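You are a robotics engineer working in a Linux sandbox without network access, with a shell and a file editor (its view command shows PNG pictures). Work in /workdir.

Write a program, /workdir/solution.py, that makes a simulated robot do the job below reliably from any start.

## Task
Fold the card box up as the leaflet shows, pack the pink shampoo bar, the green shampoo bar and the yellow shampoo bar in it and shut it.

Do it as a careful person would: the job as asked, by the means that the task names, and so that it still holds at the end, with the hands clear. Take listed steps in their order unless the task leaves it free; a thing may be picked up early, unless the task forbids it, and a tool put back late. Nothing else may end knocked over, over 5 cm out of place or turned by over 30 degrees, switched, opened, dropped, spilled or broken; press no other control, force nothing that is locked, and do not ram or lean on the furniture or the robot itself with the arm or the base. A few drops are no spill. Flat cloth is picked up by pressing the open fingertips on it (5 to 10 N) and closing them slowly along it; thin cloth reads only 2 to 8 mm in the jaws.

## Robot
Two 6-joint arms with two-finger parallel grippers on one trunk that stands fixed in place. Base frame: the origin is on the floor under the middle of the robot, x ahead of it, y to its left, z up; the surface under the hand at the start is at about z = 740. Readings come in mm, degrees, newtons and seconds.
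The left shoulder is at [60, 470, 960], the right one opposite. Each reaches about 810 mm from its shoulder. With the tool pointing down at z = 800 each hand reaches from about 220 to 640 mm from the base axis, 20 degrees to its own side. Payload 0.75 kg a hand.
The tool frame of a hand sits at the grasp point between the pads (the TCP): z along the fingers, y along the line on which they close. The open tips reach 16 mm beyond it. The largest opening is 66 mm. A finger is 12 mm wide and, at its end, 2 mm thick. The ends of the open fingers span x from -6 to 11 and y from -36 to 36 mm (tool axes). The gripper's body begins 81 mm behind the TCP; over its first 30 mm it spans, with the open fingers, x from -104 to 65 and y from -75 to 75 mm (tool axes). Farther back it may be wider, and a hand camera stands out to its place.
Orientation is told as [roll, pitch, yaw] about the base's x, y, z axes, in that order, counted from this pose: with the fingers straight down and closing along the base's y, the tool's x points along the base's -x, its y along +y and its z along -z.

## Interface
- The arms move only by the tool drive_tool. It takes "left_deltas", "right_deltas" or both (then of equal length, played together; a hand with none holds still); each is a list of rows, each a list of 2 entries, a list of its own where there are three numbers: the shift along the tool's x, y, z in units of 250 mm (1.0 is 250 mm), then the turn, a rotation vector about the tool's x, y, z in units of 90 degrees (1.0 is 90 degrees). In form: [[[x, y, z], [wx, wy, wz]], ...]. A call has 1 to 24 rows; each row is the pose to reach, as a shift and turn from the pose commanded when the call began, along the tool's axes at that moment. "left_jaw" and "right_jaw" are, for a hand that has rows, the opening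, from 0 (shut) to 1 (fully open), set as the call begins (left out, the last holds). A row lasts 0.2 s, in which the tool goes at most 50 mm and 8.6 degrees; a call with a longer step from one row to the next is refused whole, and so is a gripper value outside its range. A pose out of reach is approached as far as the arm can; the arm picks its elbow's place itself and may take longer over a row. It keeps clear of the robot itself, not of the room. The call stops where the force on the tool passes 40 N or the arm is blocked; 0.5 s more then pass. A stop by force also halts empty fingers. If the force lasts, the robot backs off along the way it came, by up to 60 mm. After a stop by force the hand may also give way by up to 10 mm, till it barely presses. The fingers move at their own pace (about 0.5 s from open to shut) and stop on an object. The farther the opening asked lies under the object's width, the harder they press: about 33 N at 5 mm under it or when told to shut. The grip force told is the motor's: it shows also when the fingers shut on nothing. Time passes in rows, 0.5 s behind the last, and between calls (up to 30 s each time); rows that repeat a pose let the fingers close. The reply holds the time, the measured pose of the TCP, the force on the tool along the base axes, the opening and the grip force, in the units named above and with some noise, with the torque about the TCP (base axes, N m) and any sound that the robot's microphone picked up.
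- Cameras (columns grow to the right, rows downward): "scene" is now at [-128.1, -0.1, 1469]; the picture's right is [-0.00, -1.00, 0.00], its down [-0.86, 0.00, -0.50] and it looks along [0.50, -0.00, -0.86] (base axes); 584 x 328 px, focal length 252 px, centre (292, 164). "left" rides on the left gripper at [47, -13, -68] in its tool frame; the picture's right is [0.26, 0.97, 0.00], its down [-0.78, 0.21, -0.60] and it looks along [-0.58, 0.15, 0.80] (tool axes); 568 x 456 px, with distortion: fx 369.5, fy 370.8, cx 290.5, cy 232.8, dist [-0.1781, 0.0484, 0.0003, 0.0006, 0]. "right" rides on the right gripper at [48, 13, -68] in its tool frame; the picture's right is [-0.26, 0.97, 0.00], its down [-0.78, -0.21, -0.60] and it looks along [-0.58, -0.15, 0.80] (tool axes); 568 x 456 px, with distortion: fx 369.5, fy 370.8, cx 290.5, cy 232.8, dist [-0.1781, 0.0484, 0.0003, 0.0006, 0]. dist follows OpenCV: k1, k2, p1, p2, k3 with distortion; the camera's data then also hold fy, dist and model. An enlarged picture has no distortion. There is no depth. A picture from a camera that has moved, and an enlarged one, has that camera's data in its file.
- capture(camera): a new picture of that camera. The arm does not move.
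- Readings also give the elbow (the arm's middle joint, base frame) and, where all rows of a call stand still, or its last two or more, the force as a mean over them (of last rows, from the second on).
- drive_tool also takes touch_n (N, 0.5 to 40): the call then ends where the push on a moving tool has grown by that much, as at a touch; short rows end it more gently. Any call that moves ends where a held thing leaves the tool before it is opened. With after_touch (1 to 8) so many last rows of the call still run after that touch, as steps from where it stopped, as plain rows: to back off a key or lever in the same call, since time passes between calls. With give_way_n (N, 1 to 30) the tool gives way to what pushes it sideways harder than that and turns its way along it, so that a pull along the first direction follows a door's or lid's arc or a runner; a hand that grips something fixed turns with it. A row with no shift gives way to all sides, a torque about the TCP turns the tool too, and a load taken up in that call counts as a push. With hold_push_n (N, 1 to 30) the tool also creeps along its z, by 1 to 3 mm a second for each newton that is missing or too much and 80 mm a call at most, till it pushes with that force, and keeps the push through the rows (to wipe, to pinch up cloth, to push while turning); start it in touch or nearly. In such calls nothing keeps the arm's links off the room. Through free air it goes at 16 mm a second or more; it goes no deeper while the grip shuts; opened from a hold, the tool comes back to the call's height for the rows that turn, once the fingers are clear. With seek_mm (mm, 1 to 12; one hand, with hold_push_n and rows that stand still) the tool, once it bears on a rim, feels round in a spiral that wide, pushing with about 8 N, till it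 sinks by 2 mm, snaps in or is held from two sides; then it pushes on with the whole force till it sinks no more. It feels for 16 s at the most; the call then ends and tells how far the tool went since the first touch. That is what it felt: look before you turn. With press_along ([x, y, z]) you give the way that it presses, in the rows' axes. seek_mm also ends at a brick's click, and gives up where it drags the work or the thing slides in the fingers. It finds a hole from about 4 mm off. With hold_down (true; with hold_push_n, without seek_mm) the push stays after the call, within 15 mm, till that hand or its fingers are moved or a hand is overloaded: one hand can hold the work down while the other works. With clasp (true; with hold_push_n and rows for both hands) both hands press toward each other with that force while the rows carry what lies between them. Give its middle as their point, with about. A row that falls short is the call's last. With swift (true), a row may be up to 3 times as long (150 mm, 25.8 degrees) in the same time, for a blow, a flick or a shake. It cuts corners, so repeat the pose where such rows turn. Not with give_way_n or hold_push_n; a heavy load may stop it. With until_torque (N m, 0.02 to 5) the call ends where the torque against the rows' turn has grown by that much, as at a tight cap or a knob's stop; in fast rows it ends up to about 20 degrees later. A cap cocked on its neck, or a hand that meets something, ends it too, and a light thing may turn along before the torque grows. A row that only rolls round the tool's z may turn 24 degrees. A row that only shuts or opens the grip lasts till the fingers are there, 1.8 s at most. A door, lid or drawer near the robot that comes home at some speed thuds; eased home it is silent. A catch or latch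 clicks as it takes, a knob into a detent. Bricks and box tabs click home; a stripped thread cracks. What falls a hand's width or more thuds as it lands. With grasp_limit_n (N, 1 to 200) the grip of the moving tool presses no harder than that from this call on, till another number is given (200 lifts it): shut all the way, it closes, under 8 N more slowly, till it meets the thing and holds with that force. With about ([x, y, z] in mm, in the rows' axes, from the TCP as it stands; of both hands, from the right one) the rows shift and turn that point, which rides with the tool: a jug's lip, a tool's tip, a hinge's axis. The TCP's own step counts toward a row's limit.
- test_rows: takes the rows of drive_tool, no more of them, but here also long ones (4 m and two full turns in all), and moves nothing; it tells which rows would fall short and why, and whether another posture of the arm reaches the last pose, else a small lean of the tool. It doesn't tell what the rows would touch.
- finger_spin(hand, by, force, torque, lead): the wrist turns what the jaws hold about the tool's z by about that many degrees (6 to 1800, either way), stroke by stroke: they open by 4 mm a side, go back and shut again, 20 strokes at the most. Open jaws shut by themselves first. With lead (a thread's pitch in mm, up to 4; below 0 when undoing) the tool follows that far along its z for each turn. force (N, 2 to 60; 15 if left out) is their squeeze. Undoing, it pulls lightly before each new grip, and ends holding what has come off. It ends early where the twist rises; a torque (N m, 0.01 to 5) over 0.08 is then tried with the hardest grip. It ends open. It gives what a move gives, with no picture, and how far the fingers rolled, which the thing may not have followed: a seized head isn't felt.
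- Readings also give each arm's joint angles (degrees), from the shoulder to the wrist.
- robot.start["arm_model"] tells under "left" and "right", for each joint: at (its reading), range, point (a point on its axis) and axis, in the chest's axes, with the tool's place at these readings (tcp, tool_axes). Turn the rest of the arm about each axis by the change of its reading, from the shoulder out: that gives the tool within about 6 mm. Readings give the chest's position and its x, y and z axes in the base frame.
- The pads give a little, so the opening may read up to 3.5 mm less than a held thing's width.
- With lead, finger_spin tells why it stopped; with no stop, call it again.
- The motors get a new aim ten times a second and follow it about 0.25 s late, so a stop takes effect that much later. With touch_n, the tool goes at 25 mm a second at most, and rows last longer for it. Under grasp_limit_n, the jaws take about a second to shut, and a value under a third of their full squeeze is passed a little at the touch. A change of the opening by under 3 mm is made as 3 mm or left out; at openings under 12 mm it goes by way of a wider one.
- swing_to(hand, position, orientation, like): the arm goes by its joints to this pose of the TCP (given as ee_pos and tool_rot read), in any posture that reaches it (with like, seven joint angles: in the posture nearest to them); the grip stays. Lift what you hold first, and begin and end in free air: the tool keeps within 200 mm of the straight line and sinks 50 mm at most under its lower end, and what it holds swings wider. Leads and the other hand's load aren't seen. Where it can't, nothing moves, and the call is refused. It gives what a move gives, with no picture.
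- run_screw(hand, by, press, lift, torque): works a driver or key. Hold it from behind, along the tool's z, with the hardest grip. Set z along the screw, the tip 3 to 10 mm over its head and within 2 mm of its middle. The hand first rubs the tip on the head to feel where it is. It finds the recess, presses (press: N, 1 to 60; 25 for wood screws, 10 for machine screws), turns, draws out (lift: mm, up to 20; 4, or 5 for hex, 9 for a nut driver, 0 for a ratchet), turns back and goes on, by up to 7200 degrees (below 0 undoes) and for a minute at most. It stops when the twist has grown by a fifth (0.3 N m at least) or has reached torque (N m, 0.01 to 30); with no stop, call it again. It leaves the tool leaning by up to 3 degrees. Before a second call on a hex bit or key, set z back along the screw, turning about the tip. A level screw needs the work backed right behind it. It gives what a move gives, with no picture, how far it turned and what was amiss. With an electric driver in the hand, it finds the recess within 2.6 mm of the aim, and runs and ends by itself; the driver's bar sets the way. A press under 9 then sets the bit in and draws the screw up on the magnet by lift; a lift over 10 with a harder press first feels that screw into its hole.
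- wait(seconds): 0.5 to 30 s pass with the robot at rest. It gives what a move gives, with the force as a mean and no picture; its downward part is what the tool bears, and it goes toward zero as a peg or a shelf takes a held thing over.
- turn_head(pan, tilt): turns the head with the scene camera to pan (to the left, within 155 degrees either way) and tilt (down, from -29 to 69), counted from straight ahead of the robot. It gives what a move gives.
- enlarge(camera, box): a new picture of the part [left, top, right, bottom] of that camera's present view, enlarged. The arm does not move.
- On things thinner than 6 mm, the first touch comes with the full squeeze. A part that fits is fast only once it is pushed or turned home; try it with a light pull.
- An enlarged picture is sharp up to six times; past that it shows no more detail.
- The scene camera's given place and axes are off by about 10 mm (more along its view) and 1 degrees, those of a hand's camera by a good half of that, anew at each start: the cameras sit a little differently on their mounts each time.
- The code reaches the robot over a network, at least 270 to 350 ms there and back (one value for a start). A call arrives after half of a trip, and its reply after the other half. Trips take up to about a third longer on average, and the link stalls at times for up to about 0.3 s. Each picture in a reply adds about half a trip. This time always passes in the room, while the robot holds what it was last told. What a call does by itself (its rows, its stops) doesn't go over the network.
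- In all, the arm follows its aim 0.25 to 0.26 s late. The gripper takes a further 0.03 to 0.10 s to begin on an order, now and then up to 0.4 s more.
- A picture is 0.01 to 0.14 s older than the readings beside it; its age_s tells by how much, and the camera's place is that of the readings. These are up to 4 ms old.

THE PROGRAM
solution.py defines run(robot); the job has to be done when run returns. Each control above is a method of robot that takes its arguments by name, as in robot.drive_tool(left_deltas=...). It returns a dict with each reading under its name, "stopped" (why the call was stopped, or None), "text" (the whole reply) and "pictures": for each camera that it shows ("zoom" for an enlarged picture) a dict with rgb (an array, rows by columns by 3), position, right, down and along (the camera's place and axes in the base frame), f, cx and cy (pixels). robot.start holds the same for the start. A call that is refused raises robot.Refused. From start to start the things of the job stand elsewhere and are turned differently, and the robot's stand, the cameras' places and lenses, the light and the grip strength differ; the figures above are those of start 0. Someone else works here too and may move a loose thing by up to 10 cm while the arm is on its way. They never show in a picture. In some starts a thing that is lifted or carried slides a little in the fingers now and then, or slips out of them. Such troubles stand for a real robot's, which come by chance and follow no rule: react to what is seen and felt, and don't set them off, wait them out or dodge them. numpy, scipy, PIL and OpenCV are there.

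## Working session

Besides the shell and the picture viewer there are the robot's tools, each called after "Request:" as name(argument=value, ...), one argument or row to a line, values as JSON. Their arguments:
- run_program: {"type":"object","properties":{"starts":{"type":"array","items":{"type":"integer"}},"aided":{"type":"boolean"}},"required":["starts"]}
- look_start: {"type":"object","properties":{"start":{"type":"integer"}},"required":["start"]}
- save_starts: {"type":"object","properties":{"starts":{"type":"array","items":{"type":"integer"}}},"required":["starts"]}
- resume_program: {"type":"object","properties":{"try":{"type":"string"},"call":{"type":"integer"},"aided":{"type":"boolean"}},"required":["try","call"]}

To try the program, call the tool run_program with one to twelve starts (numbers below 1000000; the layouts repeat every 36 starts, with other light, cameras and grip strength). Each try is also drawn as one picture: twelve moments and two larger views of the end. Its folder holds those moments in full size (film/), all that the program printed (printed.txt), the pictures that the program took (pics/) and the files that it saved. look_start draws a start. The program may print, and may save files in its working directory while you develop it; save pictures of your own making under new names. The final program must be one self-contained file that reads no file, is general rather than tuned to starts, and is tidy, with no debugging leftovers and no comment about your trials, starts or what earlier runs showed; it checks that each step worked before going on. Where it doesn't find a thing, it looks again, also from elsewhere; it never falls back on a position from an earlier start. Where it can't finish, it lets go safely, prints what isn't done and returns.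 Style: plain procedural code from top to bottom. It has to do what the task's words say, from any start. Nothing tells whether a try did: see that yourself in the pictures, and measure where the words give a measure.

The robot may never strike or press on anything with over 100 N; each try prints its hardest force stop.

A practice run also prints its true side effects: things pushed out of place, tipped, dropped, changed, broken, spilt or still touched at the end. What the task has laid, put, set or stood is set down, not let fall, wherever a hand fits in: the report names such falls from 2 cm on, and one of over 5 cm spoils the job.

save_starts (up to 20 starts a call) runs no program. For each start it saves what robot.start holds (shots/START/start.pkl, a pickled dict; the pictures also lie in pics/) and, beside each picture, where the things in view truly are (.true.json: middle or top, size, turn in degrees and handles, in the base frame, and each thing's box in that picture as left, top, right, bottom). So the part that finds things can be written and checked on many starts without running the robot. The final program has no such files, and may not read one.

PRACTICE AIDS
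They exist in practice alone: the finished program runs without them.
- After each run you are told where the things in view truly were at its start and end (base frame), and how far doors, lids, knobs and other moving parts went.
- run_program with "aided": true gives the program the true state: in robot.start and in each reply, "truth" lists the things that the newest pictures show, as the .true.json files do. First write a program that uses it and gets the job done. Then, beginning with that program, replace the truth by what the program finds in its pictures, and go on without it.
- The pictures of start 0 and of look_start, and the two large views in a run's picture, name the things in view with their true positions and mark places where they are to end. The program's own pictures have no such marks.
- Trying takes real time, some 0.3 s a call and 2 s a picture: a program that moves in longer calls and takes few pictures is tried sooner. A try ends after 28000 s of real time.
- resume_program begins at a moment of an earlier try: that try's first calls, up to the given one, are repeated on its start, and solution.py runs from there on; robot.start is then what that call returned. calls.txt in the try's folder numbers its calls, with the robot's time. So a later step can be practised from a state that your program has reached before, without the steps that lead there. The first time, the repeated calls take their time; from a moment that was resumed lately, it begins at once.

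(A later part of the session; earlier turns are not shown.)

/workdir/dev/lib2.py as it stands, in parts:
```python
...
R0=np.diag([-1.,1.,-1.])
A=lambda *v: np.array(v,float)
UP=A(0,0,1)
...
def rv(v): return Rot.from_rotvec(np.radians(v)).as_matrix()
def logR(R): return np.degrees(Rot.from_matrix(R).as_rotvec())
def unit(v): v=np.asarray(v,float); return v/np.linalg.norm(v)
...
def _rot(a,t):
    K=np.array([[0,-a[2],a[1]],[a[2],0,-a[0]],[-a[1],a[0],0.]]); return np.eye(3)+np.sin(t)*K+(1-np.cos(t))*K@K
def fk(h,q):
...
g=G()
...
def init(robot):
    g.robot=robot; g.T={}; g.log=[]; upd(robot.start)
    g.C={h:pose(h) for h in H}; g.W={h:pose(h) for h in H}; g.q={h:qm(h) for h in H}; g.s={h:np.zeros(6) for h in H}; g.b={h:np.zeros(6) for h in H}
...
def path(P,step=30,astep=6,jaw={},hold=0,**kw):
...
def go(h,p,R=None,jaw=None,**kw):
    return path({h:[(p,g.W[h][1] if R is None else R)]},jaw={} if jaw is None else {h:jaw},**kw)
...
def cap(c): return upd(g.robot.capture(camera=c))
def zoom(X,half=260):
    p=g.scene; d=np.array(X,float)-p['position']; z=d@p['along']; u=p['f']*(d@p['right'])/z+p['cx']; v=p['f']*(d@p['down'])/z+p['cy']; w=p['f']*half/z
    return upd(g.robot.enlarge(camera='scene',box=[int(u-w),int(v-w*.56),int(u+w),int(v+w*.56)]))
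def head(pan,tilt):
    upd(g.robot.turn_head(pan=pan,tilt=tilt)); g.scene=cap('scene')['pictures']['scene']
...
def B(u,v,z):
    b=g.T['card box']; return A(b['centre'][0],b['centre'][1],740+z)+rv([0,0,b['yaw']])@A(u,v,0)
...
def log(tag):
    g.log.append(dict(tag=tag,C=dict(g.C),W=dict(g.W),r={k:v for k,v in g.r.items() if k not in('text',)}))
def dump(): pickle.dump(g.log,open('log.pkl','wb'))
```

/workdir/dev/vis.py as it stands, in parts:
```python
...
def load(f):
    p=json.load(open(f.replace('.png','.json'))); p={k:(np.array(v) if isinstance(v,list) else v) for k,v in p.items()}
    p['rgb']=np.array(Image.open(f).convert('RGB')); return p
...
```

View /workdir/m.png

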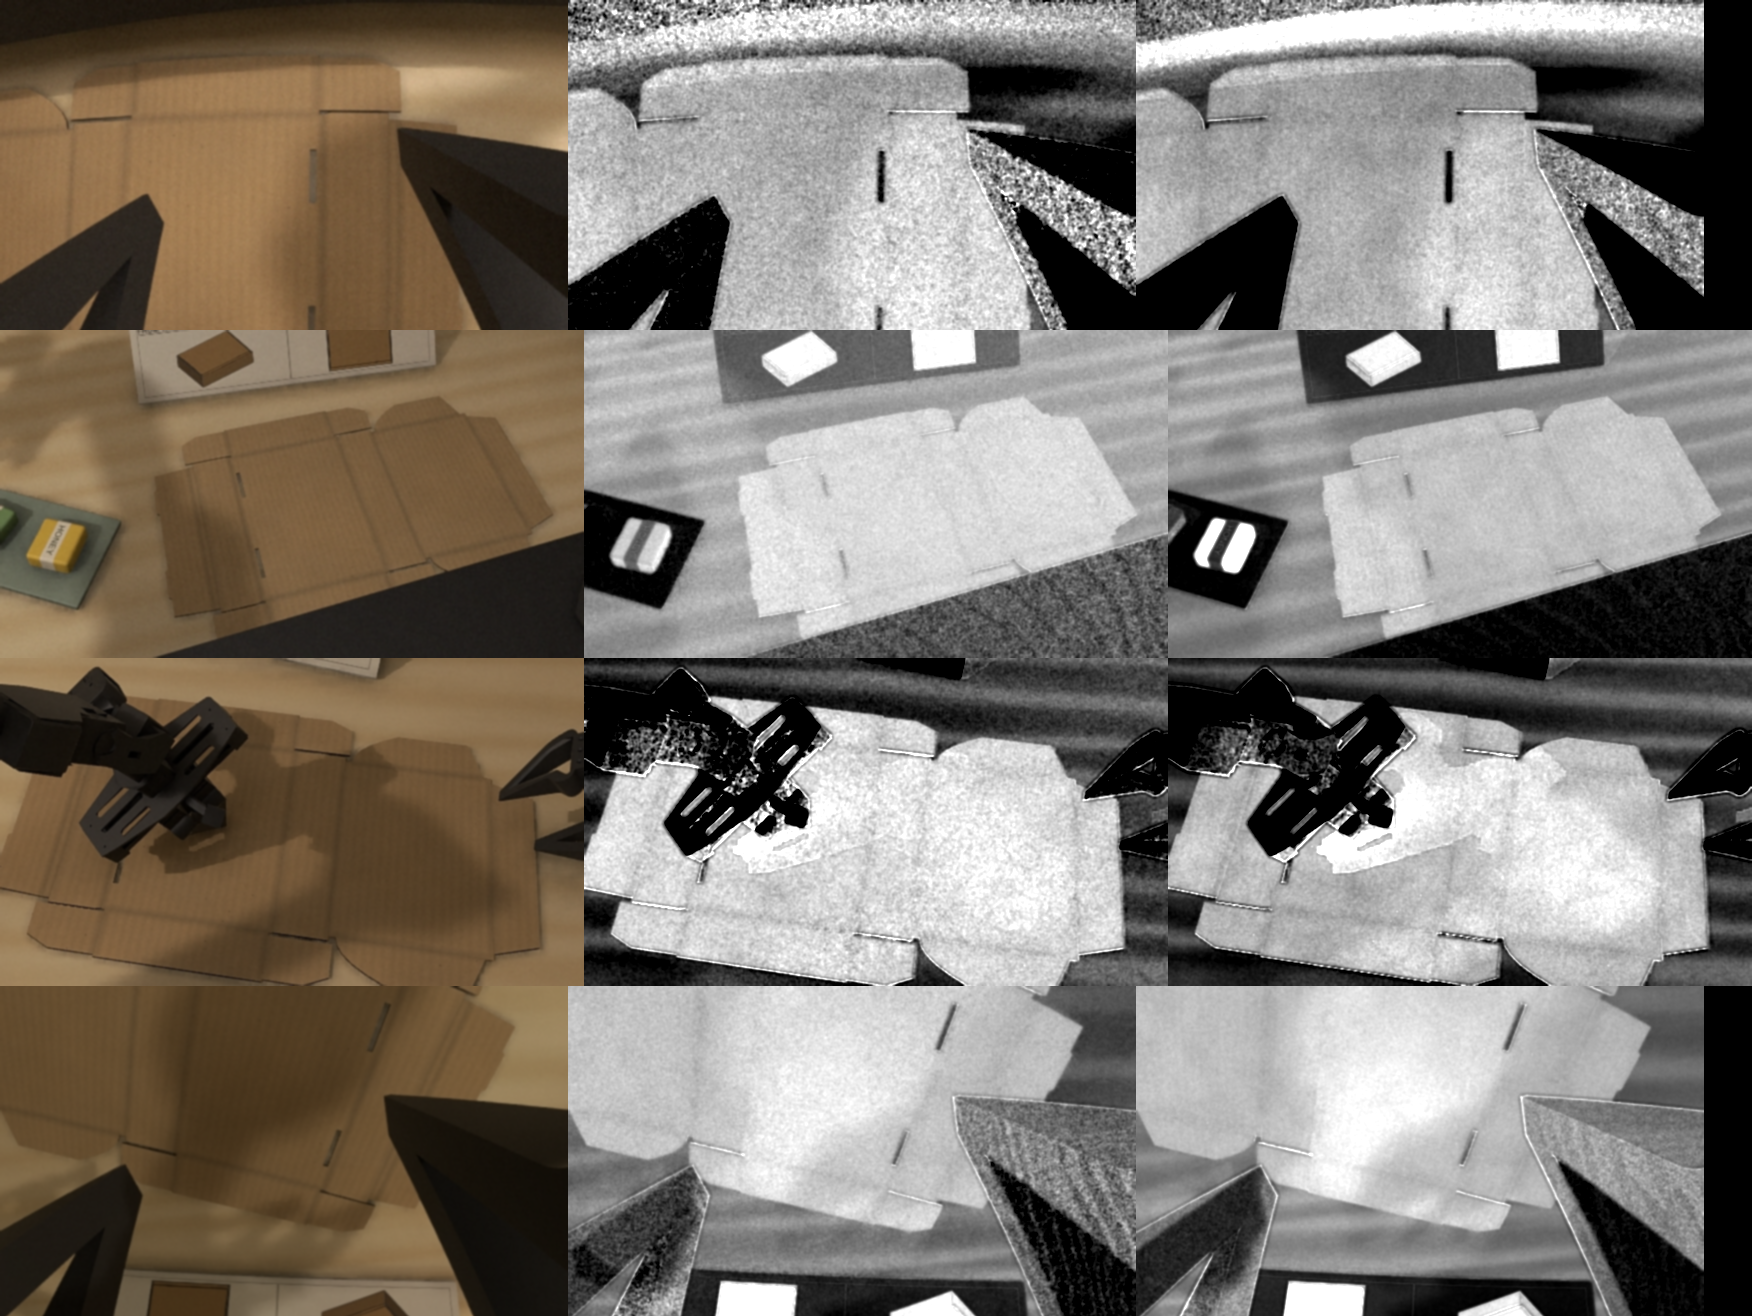

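```bash
cd /workdir && cat >> dev/lib2.py <<'E'
QLO=A(-175,-104,2,-175,-105,-175); QHI=A(175,70,178,175,126,175)
def solve(h,p,R):
    "closed form, wrist bent down; None if out of reach"
    s=1 if h=='left' else -1
    w=np.asarray(p,float)-R[:,2]*199.7-A(60,470*s,960); r=np.hypot(w[0],w[1]); d=np.hypot(r,w[2]); a=np.hypot(59.55,300)
    if d>a+300-0.5 or d<60: return None
    q1=-s*np.degrees(np.arctan2(w[1],w[0]))
    up=np.degrees(np.arctan2(w[2],r)+np.arccos((a*a+d*d-9e4)/(2*a*d))); dn=np.degrees(np.arctan2(w[2],r)-np.arccos((9e4+d*d-a*a)/(600*d)))
    q2=90-up-11.227; q3=90-dn-q2
    M=(_rot([0,0,-s],np.radians(q1))@_rot([0,1,0],np.radians(-dn))).T@R@np.array([[0,0,-1.],[0,1,0],[1,0,0]])
    e=Rot.from_matrix(M).as_euler('XYX',degrees=True)
    return A(q1,q2,q3,-s*e[0],e[1],-s*e[2])
def margin(q): return -99 if q is None else min((q-QLO).min(),(QHI-q).min())
def travel(h,p,R,**kw):
    q1=solve(h,p,R); q0=g.q[h]; n=int(np.abs(q1-q0).max()/3)+1
    W=[fk(h,q0+(q1-q0)*k/n)[:2] for k in range(n+1)]
    zmin=min(W[0][0][2],W[-1][0][2])
    W=[(A(a[0],a[1],max(a[2],zmin)),b) for a,b in W]
    K=[W[0]]
    for i in range(1,n+1):
        if i==n or np.linalg.norm(W[i+1][0]-K[-1][0])>38 or np.linalg.norm(logR(W[i+1][1]@K[-1][1].T))>7.2: K.append(W[i])
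    return path({h:K[1:]},step=40,astep=7.5,**kw)
CAMP={'left':np.array([47.,-13,-68]),'right':np.array([48.,13,-68])}
def _camR(s):
    M=np.array([[s*0.26,0.97,0],[-0.78,s*0.21,-0.60],[-0.58,s*0.15,0.80]]).T
    u,_,v=np.linalg.svd(M); return u@v
CAMR={'left':_camR(1),'right':_camR(-1)}
E
cat > dev/e6.py <<'E'
def run(robot):
    init(robot)
    rng=np.random.default_rng(1)
    try:
      travel('left',[330,480,1000],R0); travel('right',[330,-480,1000],R0)
      head(-8,55); log(('scene','full'))
      zoom(B(0,60,0),300); log(('scene','zoom'))
      for h,s in (('right',-1),('left',1)):
        k=0
        while k<14:
            X=B(rng.uniform(-80,80),rng.uniform(-110,200),0)
            d=rv([0,0,rng.uniform(0,360)])@A(1,0,0); t=rng.uniform(0,45)
            R=rv(unit(np.cross(-UP,d))*t)@rv([0,0,rng.uniform(0,360)])@R0
            al=R@CAMR[h][:,2]
            if al[2]>-0.72: continue
            p=X-al*rng.uniform(190,270)-R@CAMP[h]
            q=solve(h,p,R)
            if margin(q)<10 or q[4]<25 or abs(q[3])>80 or abs(q[5])>150 or p[2]<830 or p[0]>480 or p[0]<280 or q[2]<25: continue
            assert np.linalg.norm(fk(h,q)[0]-p)<.5 and np.abs(fk(h,q)[1]-R).max()<.01
            travel(h,p,R,hold=2); cap(h); log((h,'pic')); k+=1
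            if k%5==0:
                go(h,p+A(0,0,15),rv([0,0,10])@R); go(h,p,R,hold=2); cap(h); log((h,'pic2'))
                go(h,p-A(0,0,15),rv([0,0,-10])@R); go(h,p,R,hold=2); cap(h); log((h,'pic3'))
        travel(h,[330,s*480,1000],R0)
    finally: dump()
E
cat dev/lib2.py dev/e6.py > solution.py
```

```text
(no output)
```

Request:
run_program(
  starts=[8,0],
  aided=true,
)

```text
start 8: the program ran to its end; ended at 205 s after 97 calls; force stops 0; side effects: none; picture: runs/013_start8/film.png
truly, at the start (base frame, mm): card box middle [400.0, 9.0, 741.0], turned 172.0 degrees; shampoo bar middle [300.0, 353.0, 759.0], turned -102.0 degrees; card box inside top [400.0, 7.0, 743.0], turned 172.0 degrees; shampoo bar middle [386.0, 325.0, 759.0], turned -116.0 degrees; shampoo bar middle [471.0, 297.0, 759.0], turned -105.0 degrees; card box right side middle [282.0, 26.0, 741.0], turned to 0.0 degrees (shut 90.0, open 0.0); card box right back ear middle [269.0, -66.0, 741.0], turned to 0.0 degrees (shut 90.0, open 0.0); card box right front ear middle [297.0, 122.0, 741.0], turned to -0.0 degrees (shut 90.0, open 0.0); drying board middle [386.0, 325.0, 744.0], turned -108.0 degrees; card box back wall middle [387.0, -84.0, 741.0], turned to -0.0 degrees (shut 90.0, open 0.0); card box front wall middle [414.0, 102.0, 741.0], turned to -0.0 degrees (shut 90.0, open 0.0); card box right lid wing middle [265.0, -159.0, 741.0], turned to 0.0 degrees (shut 90.0, open 0.0); card box wall top middle [418.0, 128.0, 741.0], turned to -0.0 degrees (shut 90.0, open 0.0); card box inner wall middle [422.0, 153.0, 741.0], turned to 0.0 degrees (shut 90.0, open 0.0); card box lid middle [374.0, -172.0, 741.0], turned to 0.0 degrees (shut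 90.0, open 0.0); card box left side middle [518.0, -8.0, 741.0], turned to 0.0 degrees (shut 90.0, open 0.0)
truly, at the end (base frame, mm): card box middle [400.0, 9.0, 741.0], turned 172.0 degrees; shampoo bar middle [300.0, 353.0, 759.0], turned -102.0 degrees; card box inside top [400.0, 7.0, 743.0], turned 172.0 degrees; shampoo bar middle [386.0, 325.0, 759.0], turned -116.0 degrees; shampoo bar middle [471.0, 297.0, 759.0], turned -105.0 degrees; drying board middle [386.0, 325.0, 744.0], turned -108.0 degrees; card box lid flap middle [361.0, -256.0, 741.0], turned to 0.0 degrees (shut 90.0, open 0.0); card box lid middle [374.0, -172.0, 741.0], turned to 0.0 degrees (shut 90.0, open 0.0); card box right lid wing middle [265.0, -159.0, 741.0], turned to 0.0 degrees (shut 90.0, open 0.0); card box left lid wing middle [481.0, -191.0, 741.0], turned to 0.0 degrees (shut 90.0, open 0.0); card box inner wall middle [422.0, 153.0, 741.0], turned to 0.0 degrees (shut 90.0, open 0.0); card box right front ear middle [297.0, 122.0, 741.0], turned to -0.0 degrees (shut 90.0, open 0.0); card box wall top middle [418.0, 128.0, 741.0], turned to -0.0 degrees (shut 90.0, open 0.0)
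truly, parts that move: card box right side turns from 90 (shut) to 0 (open) degrees: 0 at the start, 0 to 0 on the way, 0 at the end; card box right back ear turns from 90 (shut) to 0 (open) degrees: 0 at the start, 0 to 0 on the way, 0 at the end; card box right front ear turns from 90 (shut) to 0 (open) degrees: -0 at the start, -0 to -0 on the way, -0 at the end; card box back wall turns from 90 (shut) to 0 (open) degrees: -0 at the start, -0 to -0 on the way, -0 at the end; card box front wall turns from 90 (shut) to 0 (open) degrees: -0 at the start, -0 to -0 on the way, -0 at the end; card box right lid wing turns from 90 (shut) to 0 (open) degrees: 0 at the start, 0 to 0 on the way, 0 at the end; card box wall top turns from 90 (shut) to 0 (open) degrees: -0 at the start, -0 to -0 on the way, -0 at the end; card box inner wall turns from 90 (shut) to 0 (open) degrees: 0 at the start, 0 to 0 on the way, 0 at the end

start 0: the program ran to its end; ended at 208 s after 97 calls; force stops 0; side effects: none; picture: runs/013_start0/film.png
truly, at the start (base frame, mm): card box middle [381.0, -84.0, 741.0], turned -178.0 degrees; shampoo bar middle [580.0, 182.0, 759.0], turned 71.0 degrees; card box inside top [381.0, -85.0, 743.0], turned -178.0 degrees; shampoo bar middle [499.0, 220.0, 759.0], turned 57.0 degrees; shampoo bar middle [417.0, 258.0, 759.0], turned 68.0 degrees; drying board middle [499.0, 220.0, 744.0], turned 65.0 degrees; card box front wall middle [378.0, 11.0, 741.0], turned to -0.0 degrees (shut 90.0, open 0.0); card box right side middle [262.0, -88.0, 741.0], turned to 0.0 degrees (shut 90.0, open 0.0); card box wall top middle [377.0, 36.0, 741.0], turned to -0.0 degrees (shut 90.0, open 0.0); card box right front ear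 middle [259.0, 9.0, 741.0], turned to -0.0 degrees (shut 90.0, open 0.0); card box inner wall middle [376.0, 62.0, 741.0], turned to 0.0 degrees (shut 90.0, open 0.0); card box back wall middle [384.0, -178.0, 741.0], turned to -0.0 degrees (shut 90.0, open 0.0); card box left side middle [500.0, -80.0, 741.0], turned to 0.0 degrees (shut 90.0, open 0.0); card box right back ear middle [265.0, -181.0, 741.0], turned to 0.0 degrees (shut 90.0, open 0.0); card box left front ear middle [497.0, 17.0, 741.0], turned to -0.0 degrees (shut 90.0, open 0.0); card box left back ear middle [503.0, -173.0, 741.0], turned to 0.0 degrees (shut 90.0, open 0.0)
truly, at the end (base frame, mm): card box middle [381.0, -84.0, 741.0], turned -178.0 degrees; shampoo bar middle [580.0, 182.0, 759.0], turned 71.0 degrees; card box inside top [381.0, -85.0, 743.0], turned -178.0 degrees; shampoo bar middle [499.0, 220.0, 759.0], turned 57.0 degrees; shampoo bar middle [417.0, 258.0, 759.0], turned 68.0 degrees; card box lid flap middle [390.0, -351.0, 741.0], turned to 0.0 degrees (shut 90.0, open 0.0); card box right lid wing middle [278.0, -273.0, 741.0], turned to 0.0 degrees (shut 90.0, open 0.0); card box lid middle [387.0, -267.0, 741.0], turned to 0.0 degrees (shut 90.0, open 0.0); card box left lid wing middle [496.0, -266.0, 741.0], turned to 0.0 degrees (shut 90.0, open 0.0); card box right back ear middle [265.0, -181.0, 741.0], turned to 0.0 degrees (shut 90.0, open 0.0); card box back wall middle [384.0, -178.0, 741.0], turned to -0.0 degrees (shut 90.0, open 0.0); drying board middle [499.0, 220.0, 744.0], turned 65.0 degrees; card box left back ear middle [503.0, -173.0, 741.0], turned to 0.0 degrees (shut 90.0, open 0.0)
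truly, parts that move: card box front wall turns from 90 (shut) to 0 (open) degrees: -0 at the start, -0 to -0 on the way, -0 at the end; card box right side turns from 90 (shut) to 0 (open) degrees: 0 at the start, 0 to 0 on the way, 0 at the end; card box wall top turns from 90 (shut) to 0 (open) degrees: -0 at the start, -0 to -0 on the way, -0 at the end; card box right front ear turns from 90 (shut) to 0 (open) degrees: -0 at the start, -0 to -0 on the way, -0 at the end; card box inner wall turns from 90 (shut) to 0 (open) degrees: 0 at the start, 0 to 0 on the way, 0 at the end; card box back wall turns from 90 (shut) to 0 (open) degrees: -0 at the start, -0 to -0 on the way, -0 at the end; card box left side turns from 90 (shut) to 0 (open) degrees: 0 at the start, 0 to 0 on the way, 0 at the end; card box right back ear turns from 90 (shut) to 0 (open) degrees: 0 at the start, 0 to 0 on the way, 0 at the end
```

```bash
cd /workdir && cat > dev/flat.py <<'E'
import numpy as np, cv2
from scipy.ndimage import map_coordinates
from scipy.spatial.transform import Rotation as Rot
HALF=[(0,-164.8),(35.5,-164.8),(37,-168.2),(69,-168.2),(70.5,-164.8),(91.3,-164.8),(92,-126),(129.3,-126),(139.8,-106.5),(139.8,-68.5),(141.5,-68.5),(141.5,68.5),(139.8,68.5),(139.8,100),(129.3,120),(97,120),(95,124),(108,133),(120,147),(128,164.6),(128,228.5),(93,242),(92,249.6),(86.5,250),(75.4,286.3),(0,286.3)]
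OUT=np.array(HALF+[(-u,v) for u,v in HALF[-2:0:-1]],float)
CREASE=[((96.5,-65),(96.5,65)),((-96.5,-65),(-96.5,65)),((-92,71.5),(92,71.5)),((-90,116.6),(90,116.6)),((-84,249.6),(84,249.6)),((92.3,128),(92.3,238)),((-92.3,128),(-92.3,238)),((-28,-71.5),(28,-71.5)),
  ((103,-68.2),(137,-68.2)),((-103,-68.2),(-137,-68.2)),((103,68.2),(137,68.2)),((-103,68.2),(-137,68.2))]
SLOT=[((38,-64),(68,-64)),((-38,-64),(-68,-64))]
def samples(step=6):
    S=[]
    segs=[(OUT[i],OUT[(i+1)%len(OUT)],0) for i in range(len(OUT))]+[(np.array(a,float),np.array(b,float),1) for a,b in CREASE]+[(np.array(a,float),np.array(b,float),2) for a,b in SLOT]
    for i,(a,b,k) in enumerate(segs):
        l=np.linalg.norm(b-a)
        if l<12: continue
        t=(b-a)/l; n=max(1,int((l-4)/step))
        for j in range(n): S.append(np.r_[a+t*(2+(l-4)*(j+.5)/n),t,k,i])
    return np.array(S)
SM=samples()
def lens(p,d):
    x=d[...,0]/d[...,2]; y=d[...,1]/d[...,2]
    bad=d[...,2]<5
    if 'dist' in p:
        k1,k2,p1,p2,k3=p['dist']; r2=x*x+y*y; s=1+k1*r2+k2*r2*r2+k3*r2**3; bad=bad|(r2>2.2)
        x,y=x*s+2*p1*x*y+p2*(r2+2*x*x),y*s+p1*(r2+2*y*y)+2*p2*x*y
    q=np.stack([p['f']*x+p['cx'],p.get('fy',p['f'])*y+p['cy']],-1); q[bad]=-1e4
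    return q
def campose(p):
    u,_,v=np.linalg.svd(np.column_stack([p['right'],p['down'],p['along']])); return np.array(p['position'],float),u@v
def project(p,cam,X): return lens(p,(X-cam[0])@cam[1])
def features(p):
    im=p['rgb'].astype(np.float32); L=np.log(cv2.GaussianBlur(im,(0,0),0.8)+4)
    lum=L.mean(2); K=L[...,0]-L[...,2]
    ref=np.percentile(lum,80); kref=np.median(K[lum>ref-.3])
    dark=((lum<ref-0.75)&(cv2.GaussianBlur(K,(0,0),2)<kref*0.62))|(lum<ref-1.45)
    dark=cv2.morphologyEx(dark.astype(np.uint8),cv2.MORPH_OPEN,np.ones((7,7),np.uint8))
    dark=cv2.dilate(dark,np.ones((7,7),np.uint8))
    return lum,K,dark.astype(np.float32)
def coarse(p,F,cam,yaws,reach,s=0.5):
    "cam in the prior box frame; returns score, shift, yaw of the blank in that frame"
    lum,K,dark=F; n=int((320+reach)*s); ax=np.arange(-n,n+1)/s
    u,v=np.meshgrid(ax,ax); q=project(p,cam,np.stack([u,v+60,0*u+3],-1)).astype(np.float32)
    px=np.linalg.norm(q[n,n]-q[n,n+1])
    rm=lambda im,b:cv2.remap(im,q[...,0],q[...,1],cv2.INTER_LINEAR,borderValue=b)
    E=cv2.GaussianBlur(rm(cv2.GaussianBlur(K-0.25*lum,(0,0),1.2),0),(0,0),1.0)
    ok=cv2.erode((rm(dark,1)<.01).astype(np.uint8),np.ones((7,7),np.uint8))
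    gx=cv2.Sobel(E,cv2.CV_32F,1,0)/8; gy=cv2.Sobel(E,cv2.CV_32F,0,1)/8; m=np.hypot(gx,gy)+0.015
    gx=cv2.GaussianBlur(gx/m*ok,(0,0),1.0); gy=cv2.GaussianBlur(gy/m*ok,(0,0),1.0)
    S=SM[SM[:,4]==0]; r=int(reach*s); best=(-1,)
    for a in yaws:
        c,si=np.cos(np.radians(a)),np.sin(np.radians(a)); M=np.array([[c,-si],[si,c]])
        P=np.round((S[:,:2]-[0,60])@M.T*s).astype(int)+n; N=np.c_[-S[:,3],S[:,2]]@M.T
        acc=np.zeros((2*r+1,2*r+1),np.float32)
        for (x,y),(nx,ny) in zip(P,N): acc+=nx*gx[y-r:y+r+1,x-r:x+r+1]+ny*gy[y-r:y+r+1,x-r:x+r+1]
        j,i=np.unravel_index(acc.argmax(),acc.shape)
        if acc[j,i]>best[0]: best=(acc[j,i],np.array([(i-r)/s,(j-r)/s+60])-M@[0,60],a)
    return best
def measure(p,F,cam,rng):
    lum,K,dark=F
    X=np.c_[SM[:,:2],np.full(len(SM),3.)]; T=np.c_[SM[:,2:4],np.zeros(len(SM))]; N=np.c_[SM[:,3],-SM[:,2],np.zeros(len(SM))]; kind=SM[:,4]
    X[(kind==0)&(((cam[0]-X)*N).sum(1)>0),2]=0
    X[kind==2,2]=1.5
    q=project(p,cam,X); t=project(p,cam,X+T)-q; tl=np.linalg.norm(t,axis=1)+1e-9; t/=tl[:,None]; n=np.c_[t[:,1],-t[:,0]]
    sc=((project(p,cam,X+N)-q)*n).sum(1); n*=np.sign(sc)[:,None]; sc=np.abs(sc)
    h,w=lum.shape; ok=(q[:,0]>4)&(q[:,0]<w-5)&(q[:,1]>4)&(q[:,1]<h-5)&(sc>0.35)
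    idx=np.flatnonzero(ok); o=np.arange(-rng-8,rng+9); al=np.linspace(-2.5,2.5,5)
    g=q[idx,None,None]+o[None,:,None,None]*n[idx,None,None]+al[None,None,:,None]*(t[idx]*tl[idx,None])[:,None,None]
    pr=lambda im:map_coordinates(im,[g[...,1],g[...,0]],order=1,mode='nearest').mean(2)
    pl,pk,pd=pr(lum),pr(K),pr(dark); out=[]
    for a,i in enumerate(idx):
        if kind[i]==0:
            e=pk[a]-0.3*pl[a]; r=np.convolve(e,[-.5,-1,0,1,.5],'same')/1.5; thr=0.035
        else:
            e=pl[a] if kind[i]==1 else pk[a]; sg=np.clip(sc[i]*1.6,1,3.5); x=np.arange(-8,9)/sg; k=(x*x-1)*np.exp(-x*x/2); k-=k.mean()
            r=np.convolve(e,k/np.abs(k).sum()*2,'same'); thr=0.02
        r=r[8:-8]*(np.convolve(pd[a],np.ones(5),'same')[8:-8]<.01); j=r.argmax()
        if r[j]<thr or j==0 or j==len(r)-1 or r[j-1]==0 or r[j+1]==0: continue
        d=j-rng+0.5*(r[j-1]-r[j+1])/(r[j-1]-2*r[j]+r[j+1]-1e-9)
        out.append(np.r_[X[i],n[i],q[i]@n[i]+d,i,sc[i]])
    return np.array(out).reshape(-1,8)
def moved(cam,x): return cam[0]+x[:3],Rot.from_rotvec(x[3:]/200).as_matrix()@cam[1]
def refine(p,F,cam,rngs=(10,6,4,3)):
    c0=cam; x=np.zeros(6)
    for rng in rngs:
        M=measure(p,F,moved(c0,x),rng)
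        if len(M)<12: return None
        res=lambda x:(project(p,moved(c0,x),M[:,:3])*M[:,3:5]).sum(1)-M[:,5]
        for it in range(4):
            r=res(x); J=np.array([(res(x+d*.1)-r)/.1 for d in np.eye(6)]).T; w=1/(1+(r/(rng/5))**2)
            Hs=J.T@(J*w[:,None])+np.eye(6)*0.02; x=x-np.linalg.solve(Hs,J.T@(w*r)+x*0.02)
    return moved(c0,x),M,res(x),np.linalg.inv(Hs)
def locate(p,cam,yaws=np.arange(-8,8.1,1),reach=30):
    F=features(p); sc,sh,a=coarse(p,F,cam,yaws,reach)
    M=Rot.from_euler('z',a,degrees=True).as_matrix()
    return refine(p,F,(M.T@(cam[0]-np.r_[sh,0]),M.T@cam[1])),sc
def draw(p,cam,M=None,r=None):
    im=p['rgb'].copy()
    for q in project(p,cam,np.c_[SM[:,:2],np.full(len(SM),3.)]):
        if abs(q).max()<2000: im[np.clip(int(round(q[1])),0,im.shape[0]-1),np.clip(int(round(q[0])),0,im.shape[1]-1)]=(0,0,255)
    if M is not None:
        for q,e in zip(project(p,cam,M[:,:3])-M[:,3:5]*r[:,None],r): cv2.circle(im,(int(round(q[0])),int(round(q[1]))),1,(0,255,0) if abs(e)<1 else (255,0,0),-1)
    return im
E
cat > t.py <<'E'
import sys,pickle,time; sys.path.insert(0,'dev')
from lib2 import *; from flat import *; from PIL import Image
ims=[]; RES=[]; ALL=[]
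for run,c,yaw in (('013_start8',(400.3,9.2),171.6),('013_start0',(381,-83.8),-178.2)):
    L=pickle.load(open(f'runs/{run}/log.pkl','rb')); Rb=rv([0,0,yaw]); pb=A(*c,740)
    for l in L:
        h=l['tag'][0]; p=l['r']['pictures']['zoom' if l['tag'][1]=='zoom' else h]
        cam=campose(p); cam=(Rb.T@(cam[0]-pb),Rb.T@cam[1]); t=time.time()
        out,sc=locate(p,cam)
        if out is None: print(l['tag'],'fail'); continue
        c2,M,r,cov=out
        print(l['tag'],'%.0f'%sc,len(M),'inl %.2f'%(np.abs(r)<1).mean(),'dp',Rb@(c2[0]-cam[0]),'dR',Rb@logR(c2[1]@cam[1].T),'sd',np.sqrt(np.diag(cov))[:3].max().round(1))
        ims.append(draw(p,c2,M,r)); RES.append(np.c_[SM[M[:,6].astype(int),5],-r/M[:,7]][np.abs(r)<3] if h!='scene' else np.zeros((0,2)))
        ALL.append(dict(run=run,tag=l['tag'],cam=(pb+Rb@c2[0],Rb@c2[1]),rep=campose(p),cov=cov,Rb=Rb,r={k:v for k,v in l['r'].items() if k!='pictures'},inl=(np.abs(r)<1).mean()))
pickle.dump(ALL,open('cal.pkl','wb'))
R=np.vstack(RES)
print([(int(i),np.median(R[R[:,0]==i,1]).round(1)) for i in np.unique(R[:,0])])
ims=[cv2.copyMakeBorder(i,0,456-i.shape[0],0,584-i.shape[1],cv2.BORDER_CONSTANT) for i in ims]
Image.fromarray(np.vstack([np.hstack([ims[k] for k in ks]) for ks in ([1,2,5],[22,43,50])])).save('m.png')
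E
python3 t.py | sed 's/np.float64//g'
```

```text
('scene', 'full') fail
('scene', 'zoom') 129 378 inl 0.87 dp [ 13.2   2.6 -12.3] dR [ 0.2 -0.6  1.1] sd 1.9
('right', 'pic') 69 266 inl 0.75 dp [-1.6 -4.4  8. ] dR [ 2.6  2.4 -5. ] sd 0.6
('right', 'pic') 48 160 inl 0.69 dp [  0.1 -19.4  -2.1] dR [ 4.1  2.  -5.9] sd 0.9
('right', 'pic') 35 119 inl 0.66 dp [ 8.4 -3.2 -0.3] dR [ 0.7  3.4 -3.7] sd 0.9
('right', 'pic') 31 129 inl 0.59 dp [6.8 7.7 3.8] dR [ 0.3  4.3 -4.2] sd 1.1
('right', 'pic') 45 177 inl 0.67 dp [ 5.  -2.4  8.2] dR [ 2.3  4.  -4.6] sd 1.0
('right', 'pic2') 45 220 inl 0.72 dp [ 3.2 -5.1  8.1] dR [ 2.6  3.7 -4.5] sd 0.9
('right', 'pic3') 45 120 inl 0.68 dp [ 4.8 16.2  6.3] dR [ 0.4  3.5 -5.6] sd 1.3
('right', 'pic') 54 219 inl 0.78 dp [ 8.6 -7.   7.5] dR [ 1.9  5.  -4.2] sd 0.8
('right', 'pic') 50 130 inl 0.66 dp [-1.1 15.5  9.5] dR [-1.4  3.  -5.5] sd 1.0
('right', 'pic') 39 187 inl 0.78 dp [  0.7 -11.5  -1.7] dR [ 3.4  2.3 -4.7] sd 0.7
('right', 'pic') 46 185 inl 0.69 dp [-2.1 -4.3  5.3] dR [ 1.6  2.4 -5.2] sd 0.7
('right', 'pic') 39 163 inl 0.85 dp [  0.2 -14.8  -2.7] dR [ 2.1  3.1 -5.2] sd 0.6
('right', 'pic2') 37 170 inl 0.84 dp [  0.2 -15.1  -2.6] dR [ 2.1  3.1 -5.2] sd 0.5
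('right', 'pic3') 39 166 inl 0.87 dp [ -0.1 -15.2  -2.6] dR [ 2.1  3.  -5.3] sd 0.5
('right', 'pic') 37 164 inl 0.70 dp [ 2.7 -3.5  9.3] dR [ 2.2  3.2 -5. ] sd 1.0
('right', 'pic') 32 91 inl 0.49 dp [ -1.6  21.1 -10.2] dR [ 0.9  4.  -1.7] sd 1.0
('right', 'pic') 47 176 inl 0.83 dp [  8.4 -17.7  -1.5] dR [ 2.9  4.1 -5. ] sd 0.9
('right', 'pic') 36 162 inl 0.75 dp [-2.2 -6.5  5.6] dR [ 1.5  3.2 -5.4] sd 0.5
('left', 'pic') 42 90 inl 0.68 dp [  5.1 -20.9   2.5] dR [0.5 1.6 4.7] sd 0.7
('left', 'pic') 51 173 inl 0.80 dp [ 0.1 -3.6  0.7] dR [-1.1  1.   2.4] sd 0.8
('left', 'pic') 42 200 inl 0.83 dp [-1.3 -3.2  1.4] dR [-1.2  1.4  2.3] sd 0.9
('left', 'pic') 71 224 inl 0.92 dp [-3.8 -5.6 -0.3] dR [-1.3  0.7  3.1] sd 0.6
('left', 'pic') 45 183 inl 0.91 dp [-4.2  0.2 -2.4] dR [-1.7  0.6  2.6] sd 0.6
('left', 'pic2') 45 183 inl 0.90 dp [-3.9  0.4 -2.2] dR [-1.7  0.7  2.6] sd 0.6
('left', 'pic3') 44 184 inl 0.88 dp [-3.7  0.3 -2.4] dR [-1.7  0.7  2.6] sd 0.6
('left', 'pic') 84 282 inl 0.92 dp [ 0.9 -5.2  3.4] dR [-0.4  1.4  2.7] sd 0.5
('left', 'pic') 32 136 inl 0.94 dp [-0.7 -4.7  1. ] dR [-0.9  0.9  2.8] sd 0.7
('left', 'pic') 34 145 inl 0.81 dp [-0.8 -4.7  3. ] dR [-0.5  1.2  2.5] sd 0.9
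('left', 'pic') 45 252 inl 0.87 dp [0.5 4.  0.1] dR [-2.1  1.3  2.5] sd 0.7
('left', 'pic') 46 116 inl 0.73 dp [  2.6 -15.1  -3. ] dR [0.1 2.5 0.8] sd 1.0
('left', 'pic2') 47 121 inl 0.69 dp [  1.7 -15.2  -3. ] dR [-0.   2.4  0.9] sd 0.9
('left', 'pic3') 45 118 inl 0.69 dp [  1.2 -15.1  -2.4] dR [0.1 2.2 0.8] sd 0.9
('left', 'pic') 39 189 inl 0.92 dp [ 5.5 -2.   3.8] dR [-1.2  1.9  2.7] sd 0.4
('left', 'pic') 42 142 inl 0.95 dp [6.1 2.1 1.3] dR [-1.5  1.8  2.5] sd 0.8
('left', 'pic') 62 255 inl 0.91 dp [ 4.5 -2.5  3.1] dR [-0.9  1.7  2.5] sd 0.6
('left', 'pic') 47 150 inl 0.89 dp [4.5 3.5 2.4] dR [-2.3  1.5  2.4] sd 1.1
('scene', 'full') fail
('scene', 'zoom') 73 389 inl 0.90 dp [-12.7   0.6  27.2] dR [-0.4 -0.4 -0.7] sd 1.8
('right', 'pic') 47 229 inl 0.80 dp [ 4.6  0.9 -7.9] dR [-0.1  1.4  1.4] sd 0.6
('right', 'pic') 37 96 inl 0.77 dp [ -4.5 -27.4  -5.8] dR [ 0.3  1.7 -2.2] sd 0.8
('right', 'pic') 42 152 inl 0.61 dp [  4.8 -13.7 -10.7] dR [-1.8  0.7 -1. ] sd 1.0
('right', 'pic') 38 176 inl 0.80 dp [  8.5 -12.1  -7.9] dR [-2.1  2.1  0.8] sd 1.0
('right', 'pic') 52 206 inl 0.83 dp [ 11.2 -10.   -9.7] dR [-2.2  2.   0.7] sd 1.0
('right', 'pic2') 52 203 inl 0.81 dp [ 10.8 -10.   -9.8] dR [-2.3  2.   0.7] sd 1.0
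('right', 'pic3') 52 208 inl 0.81 dp [ 11.4  -9.6 -10. ] dR [-2.2  2.1  0.7] sd 1.0
('right', 'pic') 54 248 inl 0.87 dp [  9.   -6.7 -13.9] dR [-2.3  1.5  1.4] sd 0.6
('right', 'pic') 45 95 inl 0.79 dp [  1.1 -32.2 -13.8] dR [2.3 1.1 0.6] sd 1.0
('right', 'pic') 48 179 inl 0.83 dp [-4.1 -6.4 -7.1] dR [-1.1  2.6  0. ] sd 0.5
('right', 'pic') 36 197 inl 0.76 dp [ 8.9 -3.5 -7.3] dR [-1.8  1.3  0.5] sd 0.5
('right', 'pic') 32 141 inl 0.82 dp [12.1 -6.6 -8.5] dR [-1.7  2.6  0.8] sd 1.2
('right', 'pic2') 32 143 inl 0.87 dp [12.2 -6.6 -8.5] dR [-1.8  2.7  0.8] sd 1.2
('right', 'pic3') 31 146 inl 0.75 dp [11.  -7.1 -8.5] dR [-1.6  2.4  1. ] sd 1.2
('right', 'pic') 37 87 inl 0.89 dp [ -6.7 -24.  -10.1] dR [ 0.4  2.3 -1.5] sd 1.1
('right', 'pic') 33 192 inl 0.80 dp [  5.  -16.3  -4.3] dR [-2.3  1.4 -1. ] sd 0.9
('right', 'pic') 43 79 inl 0.75 dp [  4.8 -22.4  -1.4] dR [-1.3 -2.8 -1.3] sd 1.4
('right', 'pic') 34 69 inl 0.59 dp [ -4.3 -32.7   7.3] dR [-0.9  1.4  3.3] sd 1.2
('left', 'pic') 53 253 inl 0.93 dp [10.6 -0.5 -1.9] dR [ 2.6 -2.2 -7. ] sd 0.6
('left', 'pic') 47 183 inl 0.85 dp [  6.7 -11.9   3.5] dR [ 3.8 -1.3 -5.1] sd 0.8
('left', 'pic') 77 302 inl 0.91 dp [  3.5   2.4 -10.4] dR [ 0.7 -3.2 -6.7] sd 0.4
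('left', 'pic') 41 110 inl 0.62 dp [-3.2 28.5 -0.9] dR [ 0.1 -3.2 -2.8] sd 1.1
('left', 'pic') 32 201 inl 0.82 dp [ -8.2   3.3 -11.2] dR [ 1.6 -4.5 -6.5] sd 0.5
('left', 'pic2') 35 142 inl 0.80 dp [-7.   8.4 -9.9] dR [ 1.2 -4.1 -6.5] sd 0.8
('left', 'pic3') 32 138 inl 0.71 dp [-4.6 28.7 -7.3] dR [-0.5 -3.5 -7. ] sd 0.6
('left', 'pic') 31 89 inl 0.71 dp [ 4.1 20.2 -1.4] dR [-3.4 -2.5 -4.6] sd 2.1
('left', 'pic') 63 174 inl 0.77 dp [ -4.   20.3 -11.7] dR [-0.2 -3.7 -6.4] sd 0.9
('left', 'pic') 37 99 inl 0.93 dp [-7.8 -2.9 -9.8] dR [ 3.5 -3.6 -5.4] sd 1.6
('left', 'pic') 24 133 inl 0.91 dp [-14.2   0.4 -11.5] dR [ 1.6 -5.1 -6.1] sd 0.7
('left', 'pic') 35 183 inl 0.86 dp [ 7.2  4.3 -7.3] dR [ 2.  -2.9 -5.8] sd 0.9
('left', 'pic2') 37 192 inl 0.88 dp [ 6.9  4.  -7.6] dR [ 2.  -3.  -5.7] sd 0.9
('left', 'pic3') 36 185 inl 0.85 dp [ 7.   4.4 -7.3] dR [ 2.  -2.9 -5.8] sd 0.9
('left', 'pic') 41 137 inl 0.91 dp [ -0.4   4.2 -11.7] dR [ 1.3 -3.1 -6. ] sd 0.8
('left', 'pic') 63 245 inl 0.92 dp [ 7.6 -0.3 -5.1] dR [ 1.3 -1.8 -5.8] sd 0.6
('left', 'pic') 47 150 inl 0.51 dp [12.2 30.6 -0.8] dR [-0.  -1.5 -6.2] sd 0.6
('left', 'pic') 25 52 inl 0.69 dp [15.9 29.7 -3.5] dR [-0.9 -0.1 -1.7] sd 2.0
[(0, (0.4)), (2, (-0.0)), (4, (0.4)), (5, (0.5)), (6, (-0.1)), (7, (-0.1)), (8, (-0.2)), (10, (-0.1)), (12, (-0.4)), (13, (0.3)), (14, (1.2)), (16, (1.2)), (17, (0.8)), (18, (0.5)), (19, (0.4)), (20, (0.7)), (23, (-0.0)), (24, (0.3)), (25, (0.0)), (26, (0.1)), (29, (0.6)), (30, (0.8)), (31, (0.6)), (32, (0.9)), (33, (1.4)), (35, (1.2)), (36, (0.4)), (37, (-0.3)), (39, (0.1)), (41, (-0.1)), (42, (-0.0)), (43, (-0.0)), (44, (0.4)), (45, (0.5)), (47, (0.2)), (49, (0.5)), (50, (0.0)), (51, (0.2)), (52, (0.1)), (53, (-0.1)), (54, (0.6)), (55, (-0.1)), (56, (0.7)), (57, (0.0)), (58, (0.1)), (59, (0.7)),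 (60, (0.2)), (61, (0.2)), (62, (-0.2)), (63, (0.1))]
```

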